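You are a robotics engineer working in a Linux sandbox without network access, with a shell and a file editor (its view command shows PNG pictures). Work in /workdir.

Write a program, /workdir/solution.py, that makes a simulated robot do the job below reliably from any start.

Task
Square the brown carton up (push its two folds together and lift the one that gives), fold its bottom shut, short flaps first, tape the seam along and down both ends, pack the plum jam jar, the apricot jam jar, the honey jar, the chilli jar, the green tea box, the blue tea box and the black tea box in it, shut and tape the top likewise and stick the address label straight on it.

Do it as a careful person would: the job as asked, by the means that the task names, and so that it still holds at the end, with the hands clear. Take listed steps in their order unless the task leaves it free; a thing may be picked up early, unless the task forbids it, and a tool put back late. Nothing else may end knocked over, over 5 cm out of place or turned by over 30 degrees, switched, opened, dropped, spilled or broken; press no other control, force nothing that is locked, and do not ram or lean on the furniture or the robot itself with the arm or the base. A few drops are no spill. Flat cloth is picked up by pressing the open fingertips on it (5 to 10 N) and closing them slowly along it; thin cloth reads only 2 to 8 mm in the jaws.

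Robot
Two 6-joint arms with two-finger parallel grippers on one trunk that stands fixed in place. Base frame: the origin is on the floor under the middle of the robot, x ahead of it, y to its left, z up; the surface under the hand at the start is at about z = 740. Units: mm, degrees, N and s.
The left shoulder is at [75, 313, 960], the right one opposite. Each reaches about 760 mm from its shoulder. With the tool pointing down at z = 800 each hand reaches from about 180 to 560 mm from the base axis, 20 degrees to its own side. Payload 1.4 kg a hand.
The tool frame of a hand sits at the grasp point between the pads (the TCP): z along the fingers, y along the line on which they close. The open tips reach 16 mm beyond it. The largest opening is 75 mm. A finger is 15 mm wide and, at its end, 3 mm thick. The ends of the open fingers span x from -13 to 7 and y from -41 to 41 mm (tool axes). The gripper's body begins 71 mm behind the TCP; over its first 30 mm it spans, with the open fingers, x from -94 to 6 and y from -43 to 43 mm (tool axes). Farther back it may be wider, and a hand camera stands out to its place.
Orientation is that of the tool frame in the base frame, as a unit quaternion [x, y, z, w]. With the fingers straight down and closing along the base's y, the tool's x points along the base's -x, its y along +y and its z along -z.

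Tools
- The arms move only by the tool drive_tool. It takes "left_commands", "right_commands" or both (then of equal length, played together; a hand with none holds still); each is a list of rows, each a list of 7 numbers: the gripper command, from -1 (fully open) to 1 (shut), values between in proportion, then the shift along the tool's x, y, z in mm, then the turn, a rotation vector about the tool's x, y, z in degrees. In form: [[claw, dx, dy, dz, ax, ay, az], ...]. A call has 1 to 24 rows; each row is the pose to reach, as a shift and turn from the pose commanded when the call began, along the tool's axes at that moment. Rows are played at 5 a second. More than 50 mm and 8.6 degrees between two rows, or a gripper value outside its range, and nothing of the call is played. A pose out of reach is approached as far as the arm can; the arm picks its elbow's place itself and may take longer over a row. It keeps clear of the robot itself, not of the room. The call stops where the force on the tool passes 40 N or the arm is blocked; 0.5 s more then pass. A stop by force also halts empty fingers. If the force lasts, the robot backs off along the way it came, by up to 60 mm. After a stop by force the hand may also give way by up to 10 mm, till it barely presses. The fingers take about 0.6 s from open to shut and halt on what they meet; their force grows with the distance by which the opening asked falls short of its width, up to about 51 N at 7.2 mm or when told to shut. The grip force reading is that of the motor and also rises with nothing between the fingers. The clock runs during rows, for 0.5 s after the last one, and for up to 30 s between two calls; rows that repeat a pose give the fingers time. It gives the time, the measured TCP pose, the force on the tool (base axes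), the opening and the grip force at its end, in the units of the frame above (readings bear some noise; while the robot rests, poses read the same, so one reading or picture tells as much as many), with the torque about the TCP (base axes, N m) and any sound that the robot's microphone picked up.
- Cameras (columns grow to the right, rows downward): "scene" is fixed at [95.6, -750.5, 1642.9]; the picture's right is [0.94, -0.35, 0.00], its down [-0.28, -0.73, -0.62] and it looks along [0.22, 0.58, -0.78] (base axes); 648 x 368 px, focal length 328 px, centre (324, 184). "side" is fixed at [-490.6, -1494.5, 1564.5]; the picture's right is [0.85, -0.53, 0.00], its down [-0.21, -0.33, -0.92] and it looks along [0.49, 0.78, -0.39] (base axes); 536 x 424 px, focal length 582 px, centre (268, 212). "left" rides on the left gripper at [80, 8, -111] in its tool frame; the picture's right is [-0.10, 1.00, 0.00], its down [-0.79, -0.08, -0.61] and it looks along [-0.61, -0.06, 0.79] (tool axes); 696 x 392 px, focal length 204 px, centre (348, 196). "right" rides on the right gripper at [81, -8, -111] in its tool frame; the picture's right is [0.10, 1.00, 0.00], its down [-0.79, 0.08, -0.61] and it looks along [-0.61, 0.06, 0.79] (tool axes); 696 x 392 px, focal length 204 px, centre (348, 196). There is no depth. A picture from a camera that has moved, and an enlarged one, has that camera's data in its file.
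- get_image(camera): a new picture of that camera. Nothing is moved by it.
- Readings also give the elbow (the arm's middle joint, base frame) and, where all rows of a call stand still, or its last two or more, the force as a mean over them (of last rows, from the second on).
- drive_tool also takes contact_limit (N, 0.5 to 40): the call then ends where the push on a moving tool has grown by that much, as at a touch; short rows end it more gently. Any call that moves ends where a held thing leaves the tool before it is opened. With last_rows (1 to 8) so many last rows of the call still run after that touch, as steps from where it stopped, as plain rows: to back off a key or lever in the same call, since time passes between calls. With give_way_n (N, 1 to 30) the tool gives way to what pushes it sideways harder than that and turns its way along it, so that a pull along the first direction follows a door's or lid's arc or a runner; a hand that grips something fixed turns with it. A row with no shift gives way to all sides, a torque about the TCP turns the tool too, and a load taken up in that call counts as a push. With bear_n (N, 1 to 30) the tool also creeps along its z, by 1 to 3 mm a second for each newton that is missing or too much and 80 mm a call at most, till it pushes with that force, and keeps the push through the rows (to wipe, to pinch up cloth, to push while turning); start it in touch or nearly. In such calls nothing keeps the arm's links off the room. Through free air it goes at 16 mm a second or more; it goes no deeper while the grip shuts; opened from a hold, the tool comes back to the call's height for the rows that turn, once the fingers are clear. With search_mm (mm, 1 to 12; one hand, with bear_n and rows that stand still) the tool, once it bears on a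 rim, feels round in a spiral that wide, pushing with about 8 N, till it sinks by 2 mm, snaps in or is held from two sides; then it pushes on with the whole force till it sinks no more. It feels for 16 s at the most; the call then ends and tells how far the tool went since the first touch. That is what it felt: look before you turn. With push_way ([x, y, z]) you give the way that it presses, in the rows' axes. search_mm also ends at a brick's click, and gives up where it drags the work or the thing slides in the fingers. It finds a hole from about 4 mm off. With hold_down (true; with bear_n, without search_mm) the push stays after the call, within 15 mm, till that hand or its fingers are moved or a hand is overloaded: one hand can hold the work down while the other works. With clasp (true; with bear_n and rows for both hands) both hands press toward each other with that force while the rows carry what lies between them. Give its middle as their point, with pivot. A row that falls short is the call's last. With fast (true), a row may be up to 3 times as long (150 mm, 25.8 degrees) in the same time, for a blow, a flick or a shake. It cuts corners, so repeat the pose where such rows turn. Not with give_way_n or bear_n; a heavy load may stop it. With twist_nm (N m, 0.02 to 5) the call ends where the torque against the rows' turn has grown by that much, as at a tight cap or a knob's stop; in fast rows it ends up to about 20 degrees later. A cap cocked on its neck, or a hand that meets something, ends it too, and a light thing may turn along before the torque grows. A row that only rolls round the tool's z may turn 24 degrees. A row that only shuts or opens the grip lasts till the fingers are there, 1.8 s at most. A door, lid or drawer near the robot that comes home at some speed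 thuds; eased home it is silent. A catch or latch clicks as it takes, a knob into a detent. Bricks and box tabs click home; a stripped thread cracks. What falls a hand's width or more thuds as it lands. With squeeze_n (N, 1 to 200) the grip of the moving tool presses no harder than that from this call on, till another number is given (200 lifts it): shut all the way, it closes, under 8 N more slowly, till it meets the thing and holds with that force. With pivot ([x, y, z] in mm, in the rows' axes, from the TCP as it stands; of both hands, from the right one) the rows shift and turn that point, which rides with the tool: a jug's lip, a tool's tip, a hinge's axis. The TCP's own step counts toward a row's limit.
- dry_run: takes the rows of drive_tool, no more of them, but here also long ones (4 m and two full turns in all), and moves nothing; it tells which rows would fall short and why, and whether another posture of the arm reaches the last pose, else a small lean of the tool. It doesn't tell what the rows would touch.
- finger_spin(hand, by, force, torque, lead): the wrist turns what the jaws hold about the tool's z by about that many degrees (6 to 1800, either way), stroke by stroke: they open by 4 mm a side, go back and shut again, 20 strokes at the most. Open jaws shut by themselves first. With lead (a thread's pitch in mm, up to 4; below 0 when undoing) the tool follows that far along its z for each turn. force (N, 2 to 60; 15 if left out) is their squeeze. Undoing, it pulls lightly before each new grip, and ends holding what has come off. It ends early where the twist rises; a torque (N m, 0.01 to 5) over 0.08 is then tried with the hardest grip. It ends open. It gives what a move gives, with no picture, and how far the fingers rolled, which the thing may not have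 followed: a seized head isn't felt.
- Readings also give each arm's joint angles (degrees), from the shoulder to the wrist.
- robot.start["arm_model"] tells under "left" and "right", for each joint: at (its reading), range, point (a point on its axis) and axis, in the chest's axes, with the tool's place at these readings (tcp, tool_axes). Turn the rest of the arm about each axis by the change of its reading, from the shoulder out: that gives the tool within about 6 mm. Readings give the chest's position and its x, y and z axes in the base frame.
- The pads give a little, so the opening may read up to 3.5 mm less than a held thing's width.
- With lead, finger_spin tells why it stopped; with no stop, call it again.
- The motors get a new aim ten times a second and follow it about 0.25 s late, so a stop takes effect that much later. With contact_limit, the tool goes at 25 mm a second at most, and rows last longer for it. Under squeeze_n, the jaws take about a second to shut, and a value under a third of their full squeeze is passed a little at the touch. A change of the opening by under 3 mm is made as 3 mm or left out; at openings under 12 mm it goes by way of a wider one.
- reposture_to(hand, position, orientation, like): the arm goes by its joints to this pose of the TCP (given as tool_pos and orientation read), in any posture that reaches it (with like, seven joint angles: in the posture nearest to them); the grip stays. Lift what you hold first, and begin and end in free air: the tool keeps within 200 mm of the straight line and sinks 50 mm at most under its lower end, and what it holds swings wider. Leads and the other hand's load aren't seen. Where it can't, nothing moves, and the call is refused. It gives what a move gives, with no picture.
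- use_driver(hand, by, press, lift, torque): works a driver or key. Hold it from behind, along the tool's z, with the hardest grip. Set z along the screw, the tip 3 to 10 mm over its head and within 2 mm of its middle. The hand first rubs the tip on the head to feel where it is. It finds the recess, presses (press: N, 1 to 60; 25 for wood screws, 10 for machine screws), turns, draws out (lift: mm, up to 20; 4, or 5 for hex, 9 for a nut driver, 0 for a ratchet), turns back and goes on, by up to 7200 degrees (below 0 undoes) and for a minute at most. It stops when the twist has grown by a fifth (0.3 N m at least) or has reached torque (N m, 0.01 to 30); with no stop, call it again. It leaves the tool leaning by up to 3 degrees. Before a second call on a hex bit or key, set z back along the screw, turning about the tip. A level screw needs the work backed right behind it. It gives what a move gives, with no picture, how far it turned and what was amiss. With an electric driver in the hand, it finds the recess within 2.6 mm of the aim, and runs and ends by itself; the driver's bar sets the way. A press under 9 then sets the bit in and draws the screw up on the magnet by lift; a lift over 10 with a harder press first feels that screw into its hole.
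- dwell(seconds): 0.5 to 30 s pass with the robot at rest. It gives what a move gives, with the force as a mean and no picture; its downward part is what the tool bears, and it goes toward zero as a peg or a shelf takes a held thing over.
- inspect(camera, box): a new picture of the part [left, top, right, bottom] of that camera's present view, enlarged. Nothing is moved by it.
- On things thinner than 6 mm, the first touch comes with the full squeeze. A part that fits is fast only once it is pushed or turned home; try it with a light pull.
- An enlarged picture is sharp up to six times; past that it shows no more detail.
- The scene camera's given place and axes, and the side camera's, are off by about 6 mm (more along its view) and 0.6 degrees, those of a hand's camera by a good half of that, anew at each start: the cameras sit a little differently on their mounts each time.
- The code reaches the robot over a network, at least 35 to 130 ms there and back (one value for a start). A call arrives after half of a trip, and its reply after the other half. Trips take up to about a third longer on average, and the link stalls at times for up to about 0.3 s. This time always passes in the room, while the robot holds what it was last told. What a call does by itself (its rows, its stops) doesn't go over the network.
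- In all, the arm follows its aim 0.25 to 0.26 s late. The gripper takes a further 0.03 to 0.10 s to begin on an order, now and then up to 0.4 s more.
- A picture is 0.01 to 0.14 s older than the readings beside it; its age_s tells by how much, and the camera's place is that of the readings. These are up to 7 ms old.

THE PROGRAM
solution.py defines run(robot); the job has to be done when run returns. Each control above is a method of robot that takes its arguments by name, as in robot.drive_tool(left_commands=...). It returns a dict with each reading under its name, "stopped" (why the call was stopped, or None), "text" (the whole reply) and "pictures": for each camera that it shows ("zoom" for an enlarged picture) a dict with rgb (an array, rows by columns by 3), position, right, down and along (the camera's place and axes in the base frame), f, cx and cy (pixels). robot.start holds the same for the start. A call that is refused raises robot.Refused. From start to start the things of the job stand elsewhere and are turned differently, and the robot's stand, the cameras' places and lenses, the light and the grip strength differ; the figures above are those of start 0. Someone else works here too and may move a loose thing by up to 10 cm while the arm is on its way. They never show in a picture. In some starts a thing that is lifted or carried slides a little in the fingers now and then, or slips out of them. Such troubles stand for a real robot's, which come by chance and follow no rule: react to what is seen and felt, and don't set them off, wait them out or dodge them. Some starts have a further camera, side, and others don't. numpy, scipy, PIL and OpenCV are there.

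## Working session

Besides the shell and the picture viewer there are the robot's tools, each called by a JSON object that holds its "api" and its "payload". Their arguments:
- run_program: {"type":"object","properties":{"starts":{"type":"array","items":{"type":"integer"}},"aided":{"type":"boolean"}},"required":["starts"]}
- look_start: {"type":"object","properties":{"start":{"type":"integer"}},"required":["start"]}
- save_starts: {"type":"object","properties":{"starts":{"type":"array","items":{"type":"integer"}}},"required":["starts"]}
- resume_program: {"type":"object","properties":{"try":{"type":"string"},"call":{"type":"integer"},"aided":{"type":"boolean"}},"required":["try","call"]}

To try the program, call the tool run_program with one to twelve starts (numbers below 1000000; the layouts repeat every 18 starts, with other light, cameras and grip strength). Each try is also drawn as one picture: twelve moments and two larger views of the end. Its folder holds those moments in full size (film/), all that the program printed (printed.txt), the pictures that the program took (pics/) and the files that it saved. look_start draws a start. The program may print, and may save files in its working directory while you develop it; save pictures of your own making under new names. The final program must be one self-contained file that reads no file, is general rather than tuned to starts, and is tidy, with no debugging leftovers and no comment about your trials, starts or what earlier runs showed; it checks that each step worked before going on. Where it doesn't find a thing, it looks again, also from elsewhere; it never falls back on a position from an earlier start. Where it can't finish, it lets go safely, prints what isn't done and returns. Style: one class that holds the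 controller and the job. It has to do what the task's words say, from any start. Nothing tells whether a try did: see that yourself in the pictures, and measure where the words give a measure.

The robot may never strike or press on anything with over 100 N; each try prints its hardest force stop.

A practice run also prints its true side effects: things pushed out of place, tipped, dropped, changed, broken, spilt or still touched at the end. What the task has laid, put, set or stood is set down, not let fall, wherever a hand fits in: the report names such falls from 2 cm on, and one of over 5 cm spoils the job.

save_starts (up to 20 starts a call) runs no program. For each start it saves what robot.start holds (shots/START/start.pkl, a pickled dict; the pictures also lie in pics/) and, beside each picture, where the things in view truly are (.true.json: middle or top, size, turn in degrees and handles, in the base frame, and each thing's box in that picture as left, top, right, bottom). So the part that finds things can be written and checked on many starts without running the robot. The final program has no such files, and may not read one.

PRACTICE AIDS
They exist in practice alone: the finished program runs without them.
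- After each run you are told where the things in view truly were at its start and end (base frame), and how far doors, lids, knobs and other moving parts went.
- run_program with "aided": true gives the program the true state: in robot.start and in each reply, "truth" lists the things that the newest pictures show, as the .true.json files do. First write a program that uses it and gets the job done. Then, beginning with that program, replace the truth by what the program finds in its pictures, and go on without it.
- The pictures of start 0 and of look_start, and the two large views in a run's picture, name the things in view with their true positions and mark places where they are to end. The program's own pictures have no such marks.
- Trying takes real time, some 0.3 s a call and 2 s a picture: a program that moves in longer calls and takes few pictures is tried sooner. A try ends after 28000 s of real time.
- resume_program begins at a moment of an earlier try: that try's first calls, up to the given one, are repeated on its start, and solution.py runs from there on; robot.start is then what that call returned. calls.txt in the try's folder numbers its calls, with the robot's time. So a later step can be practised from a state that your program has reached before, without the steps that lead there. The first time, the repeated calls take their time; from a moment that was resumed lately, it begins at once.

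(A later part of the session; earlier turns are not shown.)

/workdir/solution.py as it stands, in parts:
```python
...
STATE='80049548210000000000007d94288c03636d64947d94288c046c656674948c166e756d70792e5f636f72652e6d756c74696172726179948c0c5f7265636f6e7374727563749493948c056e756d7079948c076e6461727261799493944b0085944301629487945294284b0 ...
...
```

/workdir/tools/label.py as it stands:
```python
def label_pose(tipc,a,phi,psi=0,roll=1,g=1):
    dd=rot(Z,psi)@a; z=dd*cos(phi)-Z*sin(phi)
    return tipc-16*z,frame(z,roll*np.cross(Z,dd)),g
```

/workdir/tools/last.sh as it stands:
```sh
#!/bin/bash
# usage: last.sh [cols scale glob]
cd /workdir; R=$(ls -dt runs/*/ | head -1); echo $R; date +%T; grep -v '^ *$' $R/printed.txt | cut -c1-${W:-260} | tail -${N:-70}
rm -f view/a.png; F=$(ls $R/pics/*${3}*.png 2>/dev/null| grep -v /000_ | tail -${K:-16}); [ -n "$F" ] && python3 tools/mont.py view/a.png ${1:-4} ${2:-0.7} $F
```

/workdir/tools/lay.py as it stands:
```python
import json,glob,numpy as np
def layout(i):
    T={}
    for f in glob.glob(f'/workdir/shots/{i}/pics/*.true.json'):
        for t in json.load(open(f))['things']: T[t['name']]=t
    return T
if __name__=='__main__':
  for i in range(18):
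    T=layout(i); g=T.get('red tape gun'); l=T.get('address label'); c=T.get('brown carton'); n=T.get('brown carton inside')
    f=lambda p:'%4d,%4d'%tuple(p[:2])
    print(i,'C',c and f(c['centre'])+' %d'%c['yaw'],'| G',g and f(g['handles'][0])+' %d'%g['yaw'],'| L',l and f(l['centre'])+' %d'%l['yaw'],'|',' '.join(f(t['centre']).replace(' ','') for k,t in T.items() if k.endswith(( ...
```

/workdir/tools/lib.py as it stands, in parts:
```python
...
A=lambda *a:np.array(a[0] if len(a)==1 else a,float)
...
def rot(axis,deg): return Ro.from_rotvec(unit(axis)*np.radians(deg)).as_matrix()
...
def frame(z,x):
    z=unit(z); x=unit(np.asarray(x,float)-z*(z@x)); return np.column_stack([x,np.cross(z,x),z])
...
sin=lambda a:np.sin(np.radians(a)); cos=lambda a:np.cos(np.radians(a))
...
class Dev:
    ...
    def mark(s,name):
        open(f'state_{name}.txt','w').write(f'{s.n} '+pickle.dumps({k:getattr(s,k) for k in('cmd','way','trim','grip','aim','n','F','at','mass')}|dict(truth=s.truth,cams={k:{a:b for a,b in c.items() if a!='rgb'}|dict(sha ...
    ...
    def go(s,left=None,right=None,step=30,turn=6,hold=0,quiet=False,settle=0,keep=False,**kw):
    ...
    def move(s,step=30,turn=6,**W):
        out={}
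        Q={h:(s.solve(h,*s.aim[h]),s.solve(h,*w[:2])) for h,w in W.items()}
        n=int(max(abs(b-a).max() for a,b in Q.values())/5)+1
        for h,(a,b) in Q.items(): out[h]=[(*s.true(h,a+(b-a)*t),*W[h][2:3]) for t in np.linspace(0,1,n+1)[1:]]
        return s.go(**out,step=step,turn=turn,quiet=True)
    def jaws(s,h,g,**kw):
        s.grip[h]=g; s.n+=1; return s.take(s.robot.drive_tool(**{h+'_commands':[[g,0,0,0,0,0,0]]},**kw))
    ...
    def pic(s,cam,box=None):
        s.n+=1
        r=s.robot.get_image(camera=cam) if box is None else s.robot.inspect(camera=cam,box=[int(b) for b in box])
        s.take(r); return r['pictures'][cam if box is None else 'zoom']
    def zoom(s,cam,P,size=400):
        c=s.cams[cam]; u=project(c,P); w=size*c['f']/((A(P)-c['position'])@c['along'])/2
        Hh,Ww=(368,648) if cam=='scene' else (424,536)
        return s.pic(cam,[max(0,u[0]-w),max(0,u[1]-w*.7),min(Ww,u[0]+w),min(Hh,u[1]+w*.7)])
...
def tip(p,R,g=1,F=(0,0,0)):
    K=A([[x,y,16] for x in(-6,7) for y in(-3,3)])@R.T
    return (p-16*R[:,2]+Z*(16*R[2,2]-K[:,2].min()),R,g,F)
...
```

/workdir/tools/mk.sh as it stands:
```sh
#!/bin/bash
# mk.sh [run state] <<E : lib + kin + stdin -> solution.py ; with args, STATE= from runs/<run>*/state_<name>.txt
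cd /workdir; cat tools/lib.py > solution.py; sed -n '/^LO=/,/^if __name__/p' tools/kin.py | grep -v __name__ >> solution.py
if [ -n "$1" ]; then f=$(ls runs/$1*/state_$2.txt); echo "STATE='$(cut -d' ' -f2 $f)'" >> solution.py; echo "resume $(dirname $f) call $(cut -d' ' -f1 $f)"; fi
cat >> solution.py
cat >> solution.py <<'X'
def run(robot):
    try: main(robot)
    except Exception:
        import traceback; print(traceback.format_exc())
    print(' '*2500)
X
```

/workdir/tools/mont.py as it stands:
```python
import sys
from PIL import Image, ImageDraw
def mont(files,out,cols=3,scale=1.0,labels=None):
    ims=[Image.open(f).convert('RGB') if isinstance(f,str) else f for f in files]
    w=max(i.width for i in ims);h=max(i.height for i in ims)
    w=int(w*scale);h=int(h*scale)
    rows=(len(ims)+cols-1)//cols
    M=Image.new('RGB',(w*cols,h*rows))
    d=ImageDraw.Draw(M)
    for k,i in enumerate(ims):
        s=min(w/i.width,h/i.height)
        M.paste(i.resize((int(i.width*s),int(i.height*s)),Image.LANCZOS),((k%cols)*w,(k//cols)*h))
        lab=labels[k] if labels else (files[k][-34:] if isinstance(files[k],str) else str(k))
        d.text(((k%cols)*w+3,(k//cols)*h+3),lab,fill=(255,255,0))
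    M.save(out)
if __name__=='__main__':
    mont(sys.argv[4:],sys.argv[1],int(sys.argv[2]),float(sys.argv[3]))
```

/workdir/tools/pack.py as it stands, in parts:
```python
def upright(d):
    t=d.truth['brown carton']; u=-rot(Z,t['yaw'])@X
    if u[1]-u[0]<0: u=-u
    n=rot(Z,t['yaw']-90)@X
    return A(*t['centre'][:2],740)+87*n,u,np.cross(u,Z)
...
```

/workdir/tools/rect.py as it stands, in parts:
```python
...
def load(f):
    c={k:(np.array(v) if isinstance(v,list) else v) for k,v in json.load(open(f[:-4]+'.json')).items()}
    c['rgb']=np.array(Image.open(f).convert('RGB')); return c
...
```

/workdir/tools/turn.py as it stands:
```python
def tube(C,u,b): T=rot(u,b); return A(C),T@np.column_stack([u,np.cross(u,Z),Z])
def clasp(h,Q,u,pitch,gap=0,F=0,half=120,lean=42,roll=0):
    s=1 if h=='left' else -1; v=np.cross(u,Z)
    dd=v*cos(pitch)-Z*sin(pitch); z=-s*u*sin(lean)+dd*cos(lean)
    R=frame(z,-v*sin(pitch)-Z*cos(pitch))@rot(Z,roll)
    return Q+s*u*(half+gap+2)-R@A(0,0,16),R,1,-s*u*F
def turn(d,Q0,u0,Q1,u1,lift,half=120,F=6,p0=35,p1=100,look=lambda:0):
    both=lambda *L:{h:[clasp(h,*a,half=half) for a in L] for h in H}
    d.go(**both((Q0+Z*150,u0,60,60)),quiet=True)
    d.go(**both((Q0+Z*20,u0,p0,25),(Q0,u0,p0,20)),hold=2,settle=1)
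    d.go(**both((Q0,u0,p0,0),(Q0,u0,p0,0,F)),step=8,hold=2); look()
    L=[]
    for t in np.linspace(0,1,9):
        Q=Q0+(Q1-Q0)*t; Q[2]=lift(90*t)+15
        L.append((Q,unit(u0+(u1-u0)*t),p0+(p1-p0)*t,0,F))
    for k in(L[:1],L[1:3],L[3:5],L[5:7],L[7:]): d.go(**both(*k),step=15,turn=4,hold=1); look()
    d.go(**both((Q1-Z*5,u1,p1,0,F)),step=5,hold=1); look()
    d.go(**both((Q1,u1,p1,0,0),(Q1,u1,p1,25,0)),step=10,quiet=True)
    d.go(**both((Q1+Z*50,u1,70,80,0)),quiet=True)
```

View /workdir/view/b.png

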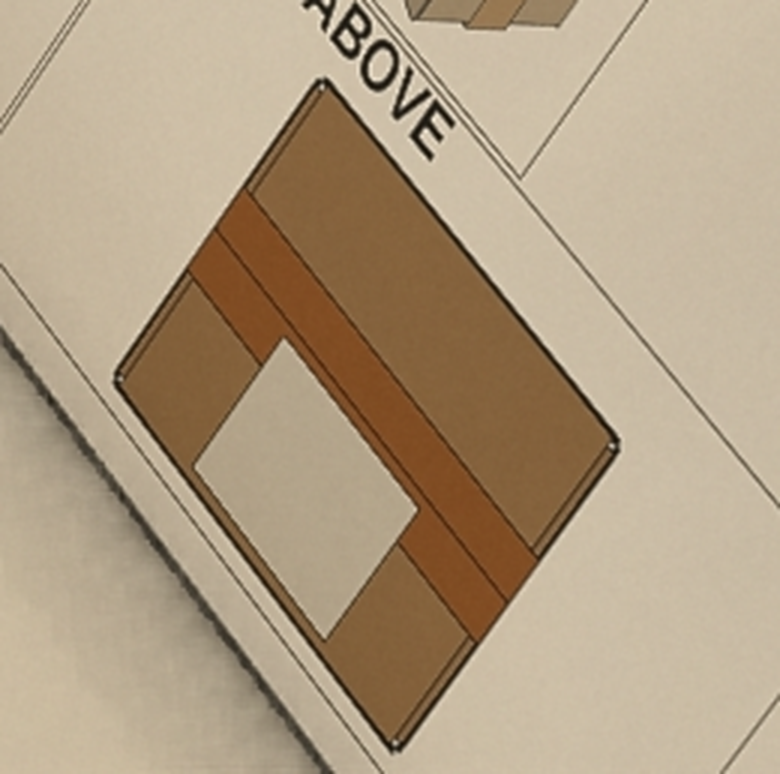

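```bash
cd /workdir && cat >> tools/label.py <<'E'
def shift(d,C1,yaw1,F=9,z=55):
    C,u,v=upright(d); y0=np.degrees(np.arctan2(v[1],v[0]))
    both=lambda *L:{h:[clasp(h,C+(C1-C)*t+Z*(z+dz),rot(Z,y0+(yaw1-y0)*t)@Y,75,gap,f,half=122,lean=30) for t,dz,gap,f in L] for h in H}
    d.move(**{h:w[0] for h,w in both((0,90,30,0)).items()})
    d.go(**both((0,0,18,0)),settle=1,quiet=True); d.go(**both((0,0,0,0),(0,0,0,F)),step=8,hold=1)
    d.go(**both(*[(t,0,0,F) for t in np.linspace(0,1,7)[1:]]),step=12,turn=3,hold=1)
    d.go(**both((1,0,0,0),(1,0,20,0),(1,110,40,0)),quiet=True)
def stick(d,look,th=35):
    C,u,v=upright(d); P=lambda a,b,c:C+a*u+b*v+(102.5+c)*Z
    Lp=lambda a,c,g=1:label_pose(P(a,-42,c),u,th,g=g)
    RP=frame(-Z*cos(30)-u*sin(30),u); press=lambda a,z,F=0,w=44:tip(P(a,-42,z),RP,1-w/37.5,-F*Z)
    d.move(right=Lp(-12,110),left=press(110,70)); d.go(right=Lp(-12,80),settle=2); look('over')
    d.go(right=Lp(-12,64),step=5); look('touch')
    d.go(right=[Lp(-24,45),Lp(-32,25)],step=8); look('mid')
    d.go(right=[Lp(-36,12),Lp(-38,4)],step=8,hold=1); look('low'); d.mark('low')
    d.go(left=press(45,20),settle=1,quiet=True); d.go(left=[press(45,0),press(45,0,8)],step=8,hold=1); look('pressed')
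    d.jaws('right',1-14/37.5,squeeze_n=200); look('open')
    p,R,_=Lp(-38,4); d.go(right=(p-R[:,2]*15,R),step=5); look('back15'); d.go(right=(p-R[:,2]*40,R),step=8); look('back40'); d.go(right=(p-R[:,2]*100+Z*30,R),quiet=True); d.mark('free')
    last=45
    for a in(20,-5,-28,-48):
        d.go(left=[press(last,0),press(last,12),press(a,12),press(a,0),press(a,0,8)],step=10,hold=1,quiet=True); last=a; look(a)
    d.go(left=[press(last,0),press(last,60),press(150,100)],quiet=True); look('done')
E
cat > /tmp/m.py <<'E'
def main(robot):
    d=Dev(robot,state=STATE)
    def look(tag=''):
        d.zoom('scene',A(410,-80,850),330); C,u,v=upright(d); L=d.truth['address label']; print(tag,C[:2],np.degrees(np.arctan2(v[1],v[0])).round(),(A(L['centre'])-C)@np.column_stack([u,v,Z]),L['yaw'],L['tilt'],L['foot_top_z'],d.r['right_gripper_width'])
    shift(d,A(420,-50,740),8); look('shifted'); d.mark('shifted')
    L=d.truth['address label']; c=A(L['centre']); a=rot(Z,L['yaw']+90)@X
    p,R,_=label_pose(c-a*39+Z*2,a,35)
    d.move(right=(p-R[:,2]*40+Z*110,R,-.3)); d.go(right=(p-R[:,2]*40,R),settle=1,quiet=True); d.go(right=(p,R),step=10,settle=2)
    d.jaws('right',1,squeeze_n=200); d.jaws('right',1)
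    d.go(right=[(p+Z*15-a*4,R),(p+Z*40-a*12,R),(p+Z*130-a*20,R)],step=10); d.pic('right'); print(d.truth['address label']); d.mark('label')
    stick(d,look)
E
cat tools/flap.py tools/pack.py tools/turn.py tools/label.py /tmp/m.py | tools/mk.sh 059 parked
```

```text
resume runs/059_start15 call 438
```

{"api": "resume_program", "payload": {"try": "runs/059_start15", "call": 438, "aided": true}}

```text
start 15: the program ran to its end; ended at 901 s after 51 calls; force stops 0; side effects: none; picture: runs/061_start15/film.png
truly, at the start (base frame, mm): brown carton middle [463.0, 70.0, 742.0], turned -90.0 degrees; plum jam jar middle [343.0, 237.0, 771.0], turned -158.0 degrees; brown carton inside top [418.0, 70.0, 828.0], turned -90.0 degrees; apricot jam jar middle [340.0, 377.0, 771.0], turned 73.0 degrees; honey jar middle [478.0, 342.0, 771.0], turned -95.0 degrees; chilli jar middle [429.0, 412.0, 771.0], turned 163.0 degrees; green tea box middle [541.0, 331.0, 774.0], turned 80.0 degrees; blue tea box middle [631.0, 294.0, 774.0], turned 121.0 degrees; black tea box middle [644.0, 83.0, 774.0], turned -38.0 degrees; address label middle [513.0, -455.0, 815.0], turned -90.0 degrees; brown carton back bottom flap middle [369.0, -100.0, 752.0], turned to 0.0 degrees (shut 90.0, open 0.0); brown carton front bottom flap middle [369.0, 70.0, 742.0], turned to 0.0 degrees (shut 90.0, open 0.0); brown carton right bottom flap middle [373.0, -135.0, 745.0], turned to -0.0 degrees (shut 90.0, open 0.0); brown carton left bottom flap middle [373.0, 105.0, 749.0], turned to 0.0 degrees (shut 90.0, open 0.0); brown carton back wall middle [463.0, -100.0, 752.0], turned to 178.0 degrees (shut 90.0, open 0.0); brown carton right wall middle [463.0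, -135.0, 745.0], turned to 2.0 degrees (shut 90.0, open 0.0)
truly, at the end (base frame, mm): brown carton middle [332.0, -63.0, 792.0], turned 99.0 degrees; black tea box middle [644.0, 83.0, 774.0], turned -38.0 degrees; address label middle [378.0, -55.0, 845.0], turned 9.0 degrees; brown carton left top flap middle [429.0, -126.0, 839.0], turned to 89.9 degrees (shut 90.0, open 0.0); brown carton right top flap middle [407.0, 30.0, 839.0], turned to 89.9 degrees (shut 90.0, open 0.0); brown carton left wall middle [436.0, -168.0, 792.0], turned to 88.6 degrees (shut 90.0, open 0.0); brown carton front top flap middle [375.0, -56.0, 843.0], turned to 90.1 degrees (shut 90.0, open 0.0); brown carton right wall middle [400.0, 73.0, 792.0], turned to 88.6 degrees (shut 90.0, open 0.0); brown carton back top flap middle [461.0, -39.0, 843.0], turned to 90.0 degrees (shut 90.0, open 0.0); brown carton back wall middle [503.0, -33.0, 792.0], turned to 91.4 degrees (shut 90.0, open 0.0); red tape gun middle [351.0, -392.0, 769.0], turned 51.0 degrees; label feeder middle [539.0, -455.0, 777.0], turned -90.0 degrees; carton leaflet middle [787.0, -50.0, 873.0], turned -90.0 degrees
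truly, parts that move: brown carton back bottom flap turns from 90 (shut) to 0 (open) degrees: 0 at the start, 0 to 0 on the way, 0 at the end; brown carton front bottom flap turns from 90 (shut) to 0 (open) degrees: 0 at the start, 0 to 0 on the way, 0 at the end; brown carton right bottom flap turns from 90 (shut) to 0 (open) degrees: -0 at the start, -0 to -0 on the way, -0 at the end; brown carton left bottom flap turns from 90 (shut) to 0 (open) degrees: 0 at the start, 0 to 0 on the way, 0 at the end; brown carton back wall turns from 90 (shut) to 0 (open) degrees: 178 at the start, 91.4 to 178 on the way, 91.4 at the end; brown carton right wall turns from 90 (shut) to 0 (open) degrees: 2 at the start, 2 to 88.6 on the way, 88.6 at the end; brown carton right top flap turns from 90 (shut) to 0 (open) degrees: 89.9 at the start, 89.9 to 89.9 on the way, 89.9 at the end; brown carton back top flap turns from 90 (shut) to 0 (open) degrees: 90.2 at the start, 90 to 90.2 on the way, 90 at the end
```

```bash
cd /workdir && K=16 W=170 tools/last.sh 4 0.55
```

```text
runs/061_start15/
13:23:01
!! out of reach right [ 539.6 -137.9  898.4] [ 12.  67.  22.  85.  58. -45.] [ -8.  -1.  -3.   5. -20. -10.]
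!! out of reach right [ 531.5 -136.7  873.9] [ 12.  69.  22.  85.  58. -45.] [-1. -0. -0.  1. -2. -1.]
!! out of reach right [ 530.  -130.7  808.4] [ 13.  77.  22.  82.  58. -46.] [ -5.  -1.  -1.   2. -12.  -6.]
!! out of reach right [ 530.  -130.7  808.4] [ 13.  77.  22.  82.  58. -46.] [ -5.  -1.  -1.   2. -12.  -6.]
[444] go t=836 l p=[305.1  40.6 809.6] e=[0.4 1.6 1.2] r=[ 0.7 -0.  -0.2] F=[-8.9  8.7  3.3] w=0.0 q=[ 51   9 143  -4 110  98] 
[444] go t=836 r p=[ 509.  -116.3  805.4] e=[-6.7  3.5 -3. ] r=[ 1.6 -4.8 -2.5] F=[ 2.9 -7.6 -1. ] w=0.0 q=[ 15  77  24  83  58 -46] 
!! out of reach right [ 515.6 -119.8  808.4] [ 15.  77.  22.  84.  58. -46.] [-3. -1. -1.  2. -8. -4.]
[445] go t=840 l p=[394.6  79.9 807. ] e=[-3.5 -0.3 -1.4] r=[0.6 0.7 0.2] F=[-4.1  7.9 -0.3] w=0.0 q=[ 24  23 123   1  72  36] 
[445] go t=840 r p=[ 432.3 -176.5  804.8] e=[-2.6  4.7 -3.6] r=[1.2 0.4 0.9] F=[ 3.1 -7.3 -2. ] w=0.0 q=[  6  36 103  28  58  -7] 
shifted [418.9 -49.4] 9.0 [-415.3   29.5   75. ] -90.0 0 [814.0, 816.0] 0.0
[452] go t=854 r p=[ 460.6 -453.9  826.7] e=[-0.3  1.1  0.5] r=[0.1 0.2 0.2] F=[-1.8  1.5  0.6] w=48.4 q=[-36  30 134 -31  61  64] 
[455] go t=859 r p=[ 442.2 -455.8  957.4] e=[ 1.3 -0.8  1.2] r=[-0.4 -0.3  0.1] F=[ 0.3  0.7 -1.7] w=0.4 q=[-38   5 127   0  60  62] 
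{'name': 'address label', 'centre': [482.0, -455.0, 921.0], 'size': [76.0, 114.0, 0.0], 'yaw': -90.0, 'tilt': 46, 'foot_top_z': [882.0, 960.0]}
[461] go t=869 r p=[380.3 -80.4 931.1] e=[-1.1  0.3 -0.6] r=[ 0.1 -0.1  0.4] F=[ 0.   0.6 -0.6] w=0.4 q=[14 31 92 52 35  3] 
over [418.9 -49.4] 9.0 [ 12.  -41.6 155. ] 9.0 47 [855.0, 935.0] 0.4
[463] go t=870 r p=[381.  -80.2 918.2] e=[-0.4  0.5  2.5] r=[ 0.1 -0.4  0.4] F=[ 0.  -0.1  1.3] w=0.4 q=[14 32 94 49 35  3] 
touch [418.9 -49.4] 9.0 [ 12.9 -40.4 144. ] 9.0 45 [845.0, 923.0] 0.4
[465] go t=872 r p=[ 383.8 -100.   879.3] e=[-0.7  0.5  2.6] r=[ 0.1 -0.   0.1] F=[-0.2  0.6  0.9] w=0.4 q=[11 37 96 46 35 -1] 
mid [418.9 -49.4] 9.0 [  6.  -41.5 124. ] 9.0 19 [845.0, 883.0] 0.4
[467] go t=873 r p=[ 385.2 -103.2  862.5] e=[-0.3  3.3  6.9] r=[1.1 0.  0.2] F=[-0.1  1.3  1.3] w=0.4 q=[10 39 97 44 34 -2] 
low [418.9 -49.4] 9.0 [  3.8 -40.8 116. ] 9.0 1 [845.0, 867.0] 0.4
[471] go t=878 l p=[368.3  -2.4 859.3] e=[-0.9  1.3 -0.6] r=[0.5 0.4 0.5] F=[-1.6 -0.4 10.6] w=43.7 q=[ 42  23 104  24  72 -31] 
pressed [417.9 -49.4] 9.0 [  3.8 -40.8 115. ] 9.0 0 [845.0, 866.0] 0.4
open [417.9 -49.4] 9.0 [  1.7 -40.2 112. ] 9.0 0 [845.0, 859.0] 14.0
[475] go t=880 r p=[ 387.  -116.5  867.4] e=[-0.4  2.1  3.1] r=[ 1.3  0.5 -0. ] F=[ 0.3  1.2 -1.7] w=14.0 q=[ 8 40 95 48 34 -6] 
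back15 [417.9 -49.4] 9.0 [  0.7 -40.3 111. ] 9.0 0 [845.0, 857.0] 14.0
[477] go t=881 r p=[ 391.9 -137.4  878.8] e=[1.4 1.4 0.2] r=[ 0.6  0.2 -0.2] F=[ 0.2  0.8 -0.4] w=14.0 q=[  5  40  92  55  35 -10] 
back40 [417.9 -49.4] 9.0 [  0.7 -40.3 105. ] 9.0 0 [845.0, 846.0] 14.0
20 [417.9 -49.4] 9.0 [  0.7 -40.3 105. ] 9.0 0 [845.0, 846.0] 14.0
-5 [417.9 -49.4] 9.0 [  0.7 -40.3 105. ] 9.0 0 [845.0, 846.0] 14.0
-28 [417.9 -49.4] 9.0 [  0.7 -40.3 105. ] 9.0 0 [845.0, 846.0] 14.0
-48 [417.9 -49.4] 9.0 [  0.7 -40.3 105. ] 9.0 0 [845.0, 845.0] 14.0
done [417.9 -49.4] 9.0 [  0.7 -40.3 105. ] 9.0 0 [845.0, 845.0] 14.0
```

View /workdir/view/a.png

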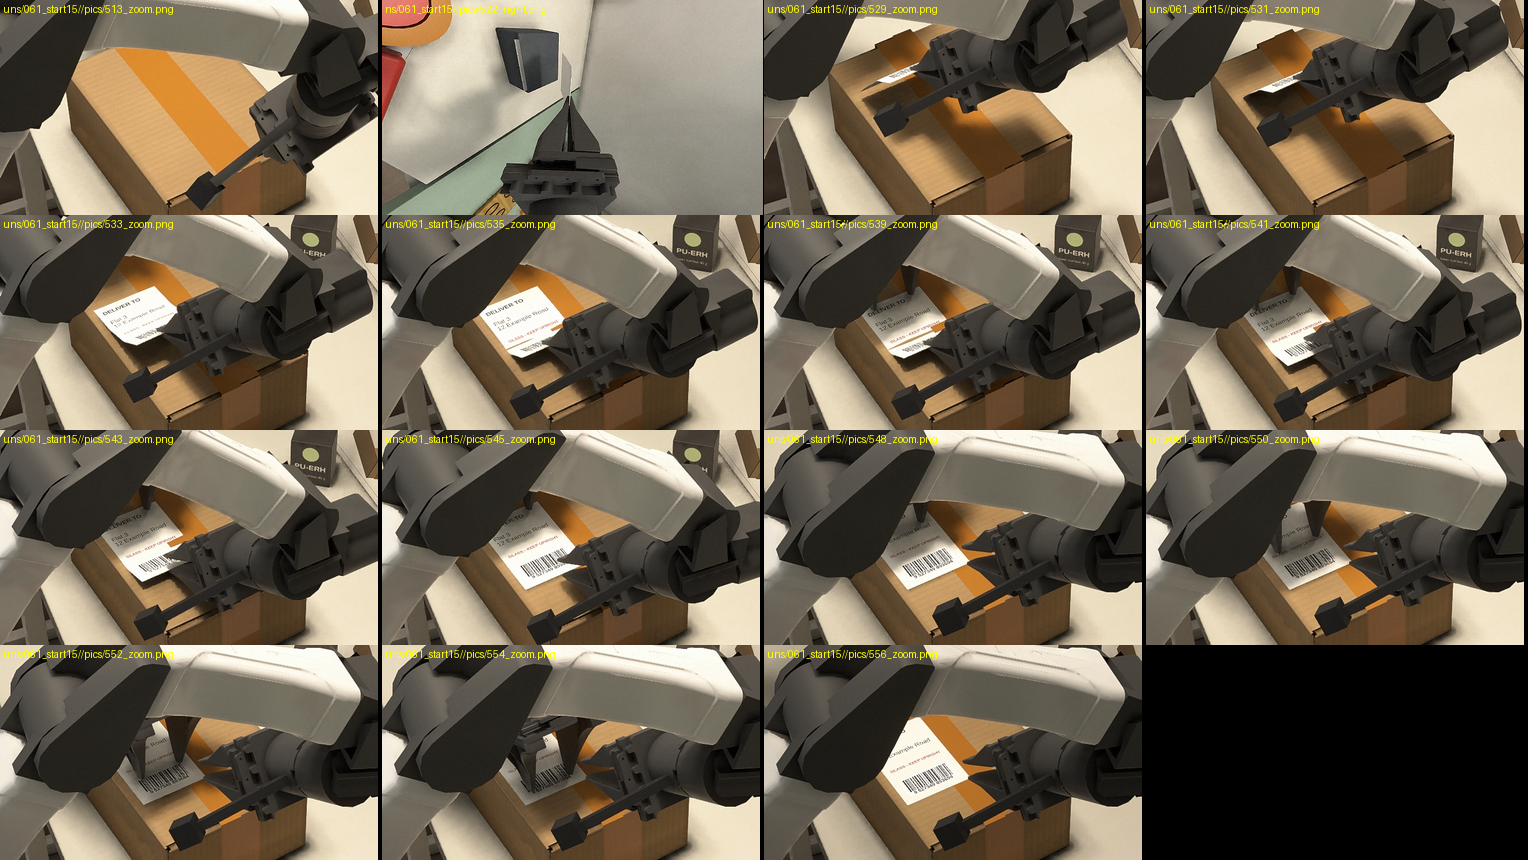

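```bash
cd /workdir
python3 - <<'E'
import pickle,numpy as np,cv2
from PIL import Image
W=Image.new('RGB',(6*260,3*230))
def project(c,P):
    d=np.asarray(P,float)-c['position']; z=d@c['along']
    return np.stack([c['cx']+c['f']*(d@c['right'])/z,c['cy']+c['f']*(d@c['down'])/z],-1)
for i in range(18):
    s=pickle.load(open(f'shots/{i}/start.pkl','rb')); c=s['pictures']['scene']
    u=project(c,[470,-20,760]); d=np.linalg.norm(np.array(c['position'])-[470,-20,760]); w=c['f']*560/d
    W.paste(Image.fromarray(c['rgb']).crop((int(u[0]-w),int(u[1]-w*.88),int(u[0]+w),int(u[1]+w*.88))).resize((260,230),Image.LANCZOS),(i%6*260,i//6*230))
    print(i,np.round(c['position']),round(c['f']),c['rgb'].shape,round(d),{k:round(v['f']) for k,v in s['pictures'].items() if k!='scene'},np.round(s['left_tool_pos']),np.round(s['right_tool_pos']))
W.save('view/b.png')
E
```

```text
0 [  96. -750. 1643.] 328 (368, 648, 3) 1206 {'right': 204, 'left': 204, 'side': 582} [ 243.  487. 1026.] [ 266.  -51. 1002.]
1 [ 464. 1811. 2279.] 506 (368, 648, 3) 2379 {'right': 204, 'left': 204, 'side': 582} [289. 336. 980.] [270.   4. 981.]
2 [  -78. -1166.  2071.] 506 (368, 648, 3) 1825 {'right': 204, 'left': 204, 'side': 466} [ 275.  288. 1024.] [270.  34. 980.]
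3 [ 146.  624. 1672.] 506 (368, 648, 3) 1163 {'right': 204, 'left': 204, 'side': 582} [209. 517. 981.] [ 299. -398.  978.]
4 [  728. -1027.  1799.] 453 (368, 648, 3) 1470 {'right': 204, 'left': 204, 'side': 582} [264. 290. 979.] [270. -21. 980.]
5 [  520. -1015.  1798.] 450 (368, 648, 3) 1439 {'right': 204, 'left': 204, 'side': 582} [318. 459. 980.] [266.  39. 981.]
6 [ 648.  475. 1626.] 399 (368, 648, 3) 1013 {'right': 204, 'left': 204, 'side': 582} [323. 229. 979.] [ 316. -107.  980.]
7 [ 516. -745. 1580.] 310 (368, 648, 3) 1096 {'right': 204, 'left': 204, 'side': 582} [284. 276. 979.] [269.  -1. 981.]
8 [   26. -1141.  1691.] 506 (368, 648, 3) 1523 {'right': 204, 'left': 204, 'side': 582} [ 222.  503. 1016.] [267. -32. 980.]
9 [ 617.  779. 1473.] 450 (368, 648, 3) 1081 {'right': 204, 'left': 204, 'side': 541} [ 336.  261. 1018.] [268. -40. 983.]
10 [ 561. -691. 1639.] 305 (368, 648, 3) 1109 {'right': 204, 'left': 204, 'side': 582} [250. 306. 980.] [269.  27. 980.]
11 [ 493. 1113. 1603.] 506 (368, 648, 3) 1413 {'right': 204, 'left': 204, 'side': 569} [ 276.  359. 1028.] [268.  20. 981.]
12 [ 654. -486. 1723.] 371 (368, 648, 3) 1086 {'right': 204, 'left': 204, 'side': 582} [291. 268. 980.] [271. -28. 981.]
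13 [ 187.  783. 1535.] 445 (368, 648, 3) 1151 {'right': 204, 'left': 204, 'side': 582} [195. 517. 977.] [270. -29. 980.]
14 [ 219.  764. 1552.] 431 (368, 648, 3) 1143 {'right': 204, 'left': 204, 'side': 548} [192. 521. 978.] [272.  11. 980.]
15 [ 107. -973. 1783.] 506 (368, 648, 3) 1444 {'right': 204, 'left': 204, 'side': 582} [293. 302. 980.] [270. -26. 982.]
16 [ 597. -656. 1593.] 308 (368, 648, 3) 1056 {'right': 204, 'left': 204, 'side': 543} [322. 393. 979.] [267.  43. 980.]
17 [ 675.  437. 1684.] 393 (368, 648, 3) 1051 {'right': 204, 'left': 204, 'side': 546} [291. 268. 980.] [269. -43. 983.]
```

View /workdir/view/b.png

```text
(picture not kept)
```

```bash
cd /workdir && cat tools/fit3.py tools/ba5.py tools/rect.py; sed -n '/^def main/,$p' runs/007_start15/solution.py | head -50
```

```text
from fit0 import *
from kin import ik
G0=np.array([137,132,3,5,47,120,-290,13.5,7.6,3,5.])
def segs(g):
    L,S,il,is_,hw,ul,ur,zr,zl,il2,is2=g; z=lambda u:zr if u<-50 else zr+(u+50)/170*(zl-zr)
    E=[]
    for s in(1,-1):
        for a,b in(((ul-is_,hw+3),(ul-is_,S)),((ul-is_,S),(-50+is2,S)),((-50+is2,S),(-50+is2,hw+6)),((-50-il2,hw+6),(-50-il2,L)),((-50-il2,L),(ur+il,L)),((ur+il,L),(ur+il,hw+6)),((ur,hw),(ur,0)),((ul,0),(ul,hw-3))):
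            a,b=[(p[0],s*p[1],z(p[0])) for p in(a,b)]; E.append((a,b) if s>0 else (b,a))
    return np.array(E)
def grav(q):
    q=np.radians(q); t=q[1]+q[2]+q[3]
    a=264*np.sin(q[1]); b=-60*np.cos(q[1]+q[2])+245*np.sin(q[1]+q[2]); c=np.sin(t)*(74+60*np.sin(q[4]))
    return np.array([0,(a*3+b*1.8+c*1.2)/1000,(b*1.8+c*1.2)/1000,c*1.2/200,np.cos(t)*np.cos(q[4]),0])
bad=np.zeros((392,696),np.float32)
def masks(closed):
    b=bad.copy(); cv2.fillPoly(b,[np.array([[235,392],[235,250],[285,245],[335,155],[365,155],[415,245],[480,250],[480,392]] if closed else [[170,392],[170,270],[270,150],[315,150],[315,260],[385,260],[385,150],[425,150],[520,270],[520,392]])],1); return b
def cam(o,x):
    dq=x[:6]+x[12:18]*grav(o['q'])+x[18:24]*np.sign(o['qc']-o['q0'])
    p0,R0=o['fk']; p,R,_=fk(o['h'],o['q']+dq)
    c=dict(o['cam']); Rm=Ro.from_rotvec(x[9:12],degrees=True).as_matrix()
    c['position']=p+R@(R0.T@(c['position']-p0)+x[6:9])
    for k in('right','down','along'): c[k]=R@Rm@R0.T@c[k]
    return c
def data(s,h):
    V=[]
    for run in('008','007'):
        out,O,u,v,_,_=pickle.load(open(f'runs/{run}_start{s}/cal.pkl','rb')); O[0]=np.round(O[0])
        for o in out:
            if o['h']==h:
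                im=o['cam']['rgb'].astype(np.float32); o['F']=cv2.GaussianBlur(im[...,0]-im[...,2],(0,0),.7); o['bad']=masks(run=='008'); o['run']=run
                o['fk']=fk(h,o['q'])[:2]; V.append(o)
    return V,O,np.array([u,v,[0,0,1]])
def assoc(o,c,E,r):
    N=np.maximum(1,(np.linalg.norm(E[:,1]-E[:,0],axis=1)/12).astype(int))
    k=np.repeat(np.arange(len(E)),N); t=np.concatenate([(np.arange(n)+.5)/n for n in N])[:,None]
    P=E[k,0]*(1-t)+E[k,1]*t; U=project(c,P); D=E[k,1]-E[k,0]; D/=np.linalg.norm(D,axis=1)[:,None]
    T=project(c,P+D)-U; n=np.c_[T[:,1],-T[:,0]]; n/=np.linalg.norm(n,axis=1)[:,None]
    n*=np.sign(((project(c,P+np.cross([0,0,1],D))-U)*n).sum(1))[:,None]*SG
    d,ok=search(o['F'],U,n,r,o['bad'],12)
    if r>4: ok&=(k%8!=2)&(k%8!=3)
    return k[ok],t[ok],(U+d[:,None]*n)[ok],n[ok]
SG=1
if __name__=='__main__':
  for s in(13,15):
    for h in('left','right'):
        V,O,B=data(s,h); V=[o for o in V if o['run']=='008']; x=np.zeros(35)
        SD=np.r_[[3]*6,[4]*3,[.6]*3,[2]*6,[1]*6,[2]*11]
        W=lambda x:O+segs(G0+x[24:])@B
        if s==13 and h=='left':
            E=W(x); D=E[1,1]-E[1,0]; SG=np.sign(np.cross([0,0,1],D)@B[1])
        for r,idx in[(25,range(6)),(18,range(6)),(10,range(12)),(6,range(12)),(4,[*range(12),*range(24,35)]),(2.5,[*range(12),*range(24,35)]),(2.5,[*range(18),*range(24,35)]),(2.5,range(35))]:
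            idx=list(idx); Aa=[assoc(o,cam(o,x),W(x),r) for o in V]
            def f(y):
                z=x.copy();z[idx]=y;E=W(z)
                return np.concatenate([((project(cam(o,z),E[k,0]*(1-t)+E[k,1]*t)-tg)*n).sum(1) for o,(k,t,tg,n) in zip(V,Aa)]+[y/SD[idx]])
            o=least_squares(f,x[idx],loss='cauchy',f_scale=r/5,max_nfev=12); x[idx]=o.x
            if r<3: print(s,h,len(o.fun),round(np.sqrt(np.mean(np.minimum(o.fun**2,2))),2),x[:24][[i for i in idx if i<24]])
        print('    geom',G0+x[24:])
from fit3 import *
def fk2(side,q,t):
    s=1 if side=='right' else -1; q=np.radians(q); rv=lambda *a:Ro.from_rotvec(a).as_matrix()
    R=rv(0,0,s*q[0]); sh=np.array([60,-300.*s,960])+t[0]+R@([20,0,0]+t[1])
    R2=R@rv(0,q[1],0); el=sh+R2@([0,0,264]+t[2]); R3=R2@rv(0,q[2],0); wr=el+R3@([-60,0,245]+t[3])
    R4=R3@rv(0,q[3],0); W=wr+R4@([0,0,73.9]+t[4]); R5=R4@rv(s*(q[4]-np.pi/2),0,0); R6=R5@rv(0,0,s*q[5])
    return W+R5@t[5]+R6@[43.9,0,166.3],R6
for s in(13,15):
  D=pickle.load(open(f'view/true{s}.pkl','rb'))
  for h in('left','right'):
    for fr in([0],):
        SD=np.r_[.5,.7,.7,3,1.5,3,[3]*3,[.4]*3,[10]*3*len(fr)]
        def f(y,full=False):
            t=np.zeros((6,3)); t[fr]=y[12:].reshape(-1,3); out=[]
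            for hh,q,sg,(p0,R0),c,tr in D:
                if hh!=h: continue
                p,R=fk2(h,q+y[:6]+grav(q)*[0,.45,.6,.5,-.5,0]+sg*[-.13,0,0,-.06,-.15,-.22],t)
                P=p+R@(R0.T@(c['position']-p0)+y[6:9]); Q=np.array([R@Ro.from_rotvec(y[9:12],degrees=True).as_matrix()@R0.T@c[k] for k in('right','down','along')]); T=np.array([tr[k] for k in('right','down','along')])
                dr=Ro.from_matrix(T.T@Q).as_rotvec(); out.append(np.r_[tr['position']-P+np.cross(dr,Q[2]*150),np.degrees(dr)*3])
            return np.array(out) if full else np.r_[np.ravel(out),y/SD]
        o=least_squares(f,np.zeros(len(SD)),loss='soft_l1'); print(s,h[0],fr,round(o.cost),o.x.round(2).tolist())
import json,numpy as np,cv2
from PIL import Image,ImageDraw
def load(f):
    c={k:(np.array(v) if isinstance(v,list) else v) for k,v in json.load(open(f[:-4]+'.json')).items()}
    c['rgb']=np.array(Image.open(f).convert('RGB')); return c
def project(c,P):
    d=np.asarray(P,float)-c['position']; z=d@c['along']
    return np.stack([c['cx']+c['f']*(d@c['right'])/z,c['cy']+c['f']*(d@c['down'])/z],-1)
def rect(c,x0,x1,y0,y1,z,s=2,grid=50,O=(0,0),a=0):
    xs=np.arange(x0,x1,1/s);ys=np.arange(y1,y0,-1/s)
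    gx,gy=np.meshgrid(xs,ys);ca,sa=np.cos(np.radians(a)),np.sin(np.radians(a))
    P=np.stack([O[0]+gx*ca-gy*sa,O[1]+gx*sa+gy*ca,np.full_like(gx,z)],-1)
    u=(project(c,P)-.5).astype(np.float32)
    im=Image.fromarray(cv2.remap(c['rgb'],u[...,0],u[...,1],cv2.INTER_LINEAR));d=ImageDraw.Draw(im)
    if grid:
        for x in range(-(-x0//grid)*grid,x1,grid): d.line([((x-x0)*s,0),((x-x0)*s,im.height)],fill=(0,255,255));d.text(((x-x0)*s+2,12),str(x),fill=(255,255,0))
        for y in range(-(-y0//grid)*grid,y1,grid): d.line([(0,(y1-y)*s),(im.width,(y1-y)*s)],fill=(0,255,255));d.text((2,(y1-y)*s),str(y),fill=(255,255,0))
    return im
def rect3(c,O,ex,ey,x0,x1,y0,y1,s=2,grid=20):
    xs=np.arange(x0,x1,1/s);ys=np.arange(y1,y0,-1/s)
    gx,gy=np.meshgrid(xs,ys)
    P=np.asarray(O)+gx[...,None]*np.asarray(ex)+gy[...,None]*np.asarray(ey)
    u=(project(c,P)-.5).astype(np.float32)
    im=Image.fromarray(cv2.remap(c['rgb'],u[...,0],u[...,1],cv2.INTER_LINEAR));d=ImageDraw.Draw(im,'RGBA')
    if grid:
        for x in range(-(-x0//grid)*grid,x1,grid): d.line([((x-x0)*s,0),((x-x0)*s,im.height)],fill=(0,255,255,90));d.text(((x-x0)*s+2,12),str(x),fill=(255,255,0))
        for y in range(-(-y0//grid)*grid,y1,grid): d.line([(0,(y1-y)*s),(im.width,(y1-y)*s)],fill=(0,255,255,90));d.text((2,(y1-y)*s),str(y),fill=(255,255,0))
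    return im
```

{"api": "save_starts", "payload": {"starts": [18,19,20,33,100]}}

```text
shots/18: start.pkl, pics/000_scene.true.json, pics/000_right.true.json, pics/000_left.true.json, pics/000_side.true.json
shots/19: start.pkl, pics/000_scene.true.json, pics/000_right.true.json, pics/000_left.true.json, pics/000_side.true.json
shots/20: start.pkl, pics/000_scene.true.json, pics/000_right.true.json, pics/000_left.true.json, pics/000_side.true.json
shots/33: start.pkl, pics/000_scene.true.json, pics/000_right.true.json, pics/000_left.true.json, pics/000_side.true.json
shots/100: start.pkl, pics/000_scene.true.json, pics/000_right.true.json, pics/000_left.true.json, pics/000_side.true.json
```

```bash
cd /workdir && cat tools/topviews.py; python3 - <<'E'
import sys,pickle,numpy as np; sys.path.insert(0,'tools')
from lay import layout
for i in(0,18,1,19,2,20,15,33,10,100):
    s=pickle.load(open(f'shots/{i}/start.pkl','rb')); T=layout(i)
    print(i,np.round(s['pictures']['scene']['position']),list(s['pictures']),np.round(s['left_tool_pos']),T.get('address label',{}).get('centre'),T.get('plum jam jar',{}).get('centre'))
names={}
for i in range(18):
    for k,t in layout(i).items(): names.setdefault(k,[]).append(i)
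print({k:len(v) for k,v in names.items()})
E
python3 tools/topviews.py
```

```text
import sys;sys.path.insert(0,'tools')
from rect import *
import glob
ims=[]
for i in range(18):
    c=load(f'shots/{i}/pics/000_scene.png')
    T={}
    for f in glob.glob(f'shots/{i}/pics/*.true.json'):
        for t in json.load(open(f))['things']: T[t['name']]=t
    s=.31
    im=rect3(c,(0,0,760),(0,-1,0),(1,0,0),-650,700,100,850,s=s,grid=0);d=ImageDraw.Draw(im)
    px=lambda x,y:((-y+650)*s,(850-x)*s)
    for n,t in T.items():
        if 'jar' in n or 'box' in n:
            a,b=px(*t['centre'][:2]);d.ellipse([a-8,b-8,a+8,b+8],outline=(255,0,255))
    for y in(300,-300):
        a,b=px(60,y);d.ellipse([a-500*s,b-500*s,a+500*s,b+500*s],outline=(0,255,255))
    d.text((3,3),str(i),fill=(255,255,0));ims.append(im)
w,h=ims[0].size;M=Image.new('RGB',(w*3,h*6))
for i,im in enumerate(ims):M.paste(im,(i%3*w,i//3*h))
M.save('view/a.png')
0 [  96. -750. 1643.] ['scene', 'right', 'left', 'side'] [ 243.  487. 1026.] [339.0, -590.0, 815.0] [339.0, 149.0, 771.0]
18 [ 157.  515. 1738.] ['scene', 'right', 'left', 'side'] [242. 486. 998.] [339.0, -589.0, 815.0] [339.0, 149.0, 771.0]
1 [ 464. 1811. 2279.] ['scene', 'right', 'left', 'side'] [289. 336. 980.] [413.0, -355.0, 815.0] [213.0, 329.0, 771.0]
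19 [ 532.  883. 1399.] ['scene', 'right', 'left', 'side'] [ 269.  397. 1011.] [413.0, -355.0, 815.0] [213.0, 329.0, 771.0]
2 [  -78. -1166.  2071.] ['scene', 'right', 'left', 'side'] [ 275.  288. 1024.] [513.0, -405.0, 815.0] [420.0, 466.0, 771.0]
20 [-457.  829. 1562.] ['scene', 'right', 'left', 'side'] [303. 295. 980.] [513.0, -405.0, 815.0] [420.0, 466.0, 771.0]
15 [ 107. -973. 1783.] ['scene', 'right', 'left', 'side'] [293. 302. 980.] [513.0, -455.0, 815.0] [343.0, 237.0, 771.0]
33 [ 508. -612. 1679.] ['scene', 'right', 'left', 'side'] [202. 522. 977.] [513.0, -455.0, 815.0] [343.0, 237.0, 771.0]
10 [ 561. -691. 1639.] ['scene', 'right', 'left', 'side'] [250. 306. 980.] [561.0, -427.0, 815.0] [373.0, 320.0, 771.0]
100 [ 567. 1174. 1688.] ['scene', 'right', 'left', 'side'] [310. 362. 980.] [561.0, -427.0, 815.0] [373.0, 320.0, 771.0]
{'brown carton': 15, 'plum jam jar': 18, 'brown carton inside': 18, 'apricot jam jar': 18, 'honey jar': 18, 'chilli jar': 18, 'green tea box': 18, 'blue tea box': 18, 'black tea box': 18, 'address label': 18, 'brown carton left bottom flap': 17, 'brown carton front bottom flap': 17, 'brown carton left wall': 15, 'brown carton left top flap': 4, 'brown carton front top flap': 2, 'brown carton back bottom flap': 18, 'brown carton back wall': 16, 'brown carton back top flap': 3, 'label feeder': 1, 'red tape gun': 1, 'brown carton right bottom flap': 11, 'yellow t-shirt': 1, 'washing basket': 1, 'brown carton right wall': 4}
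```

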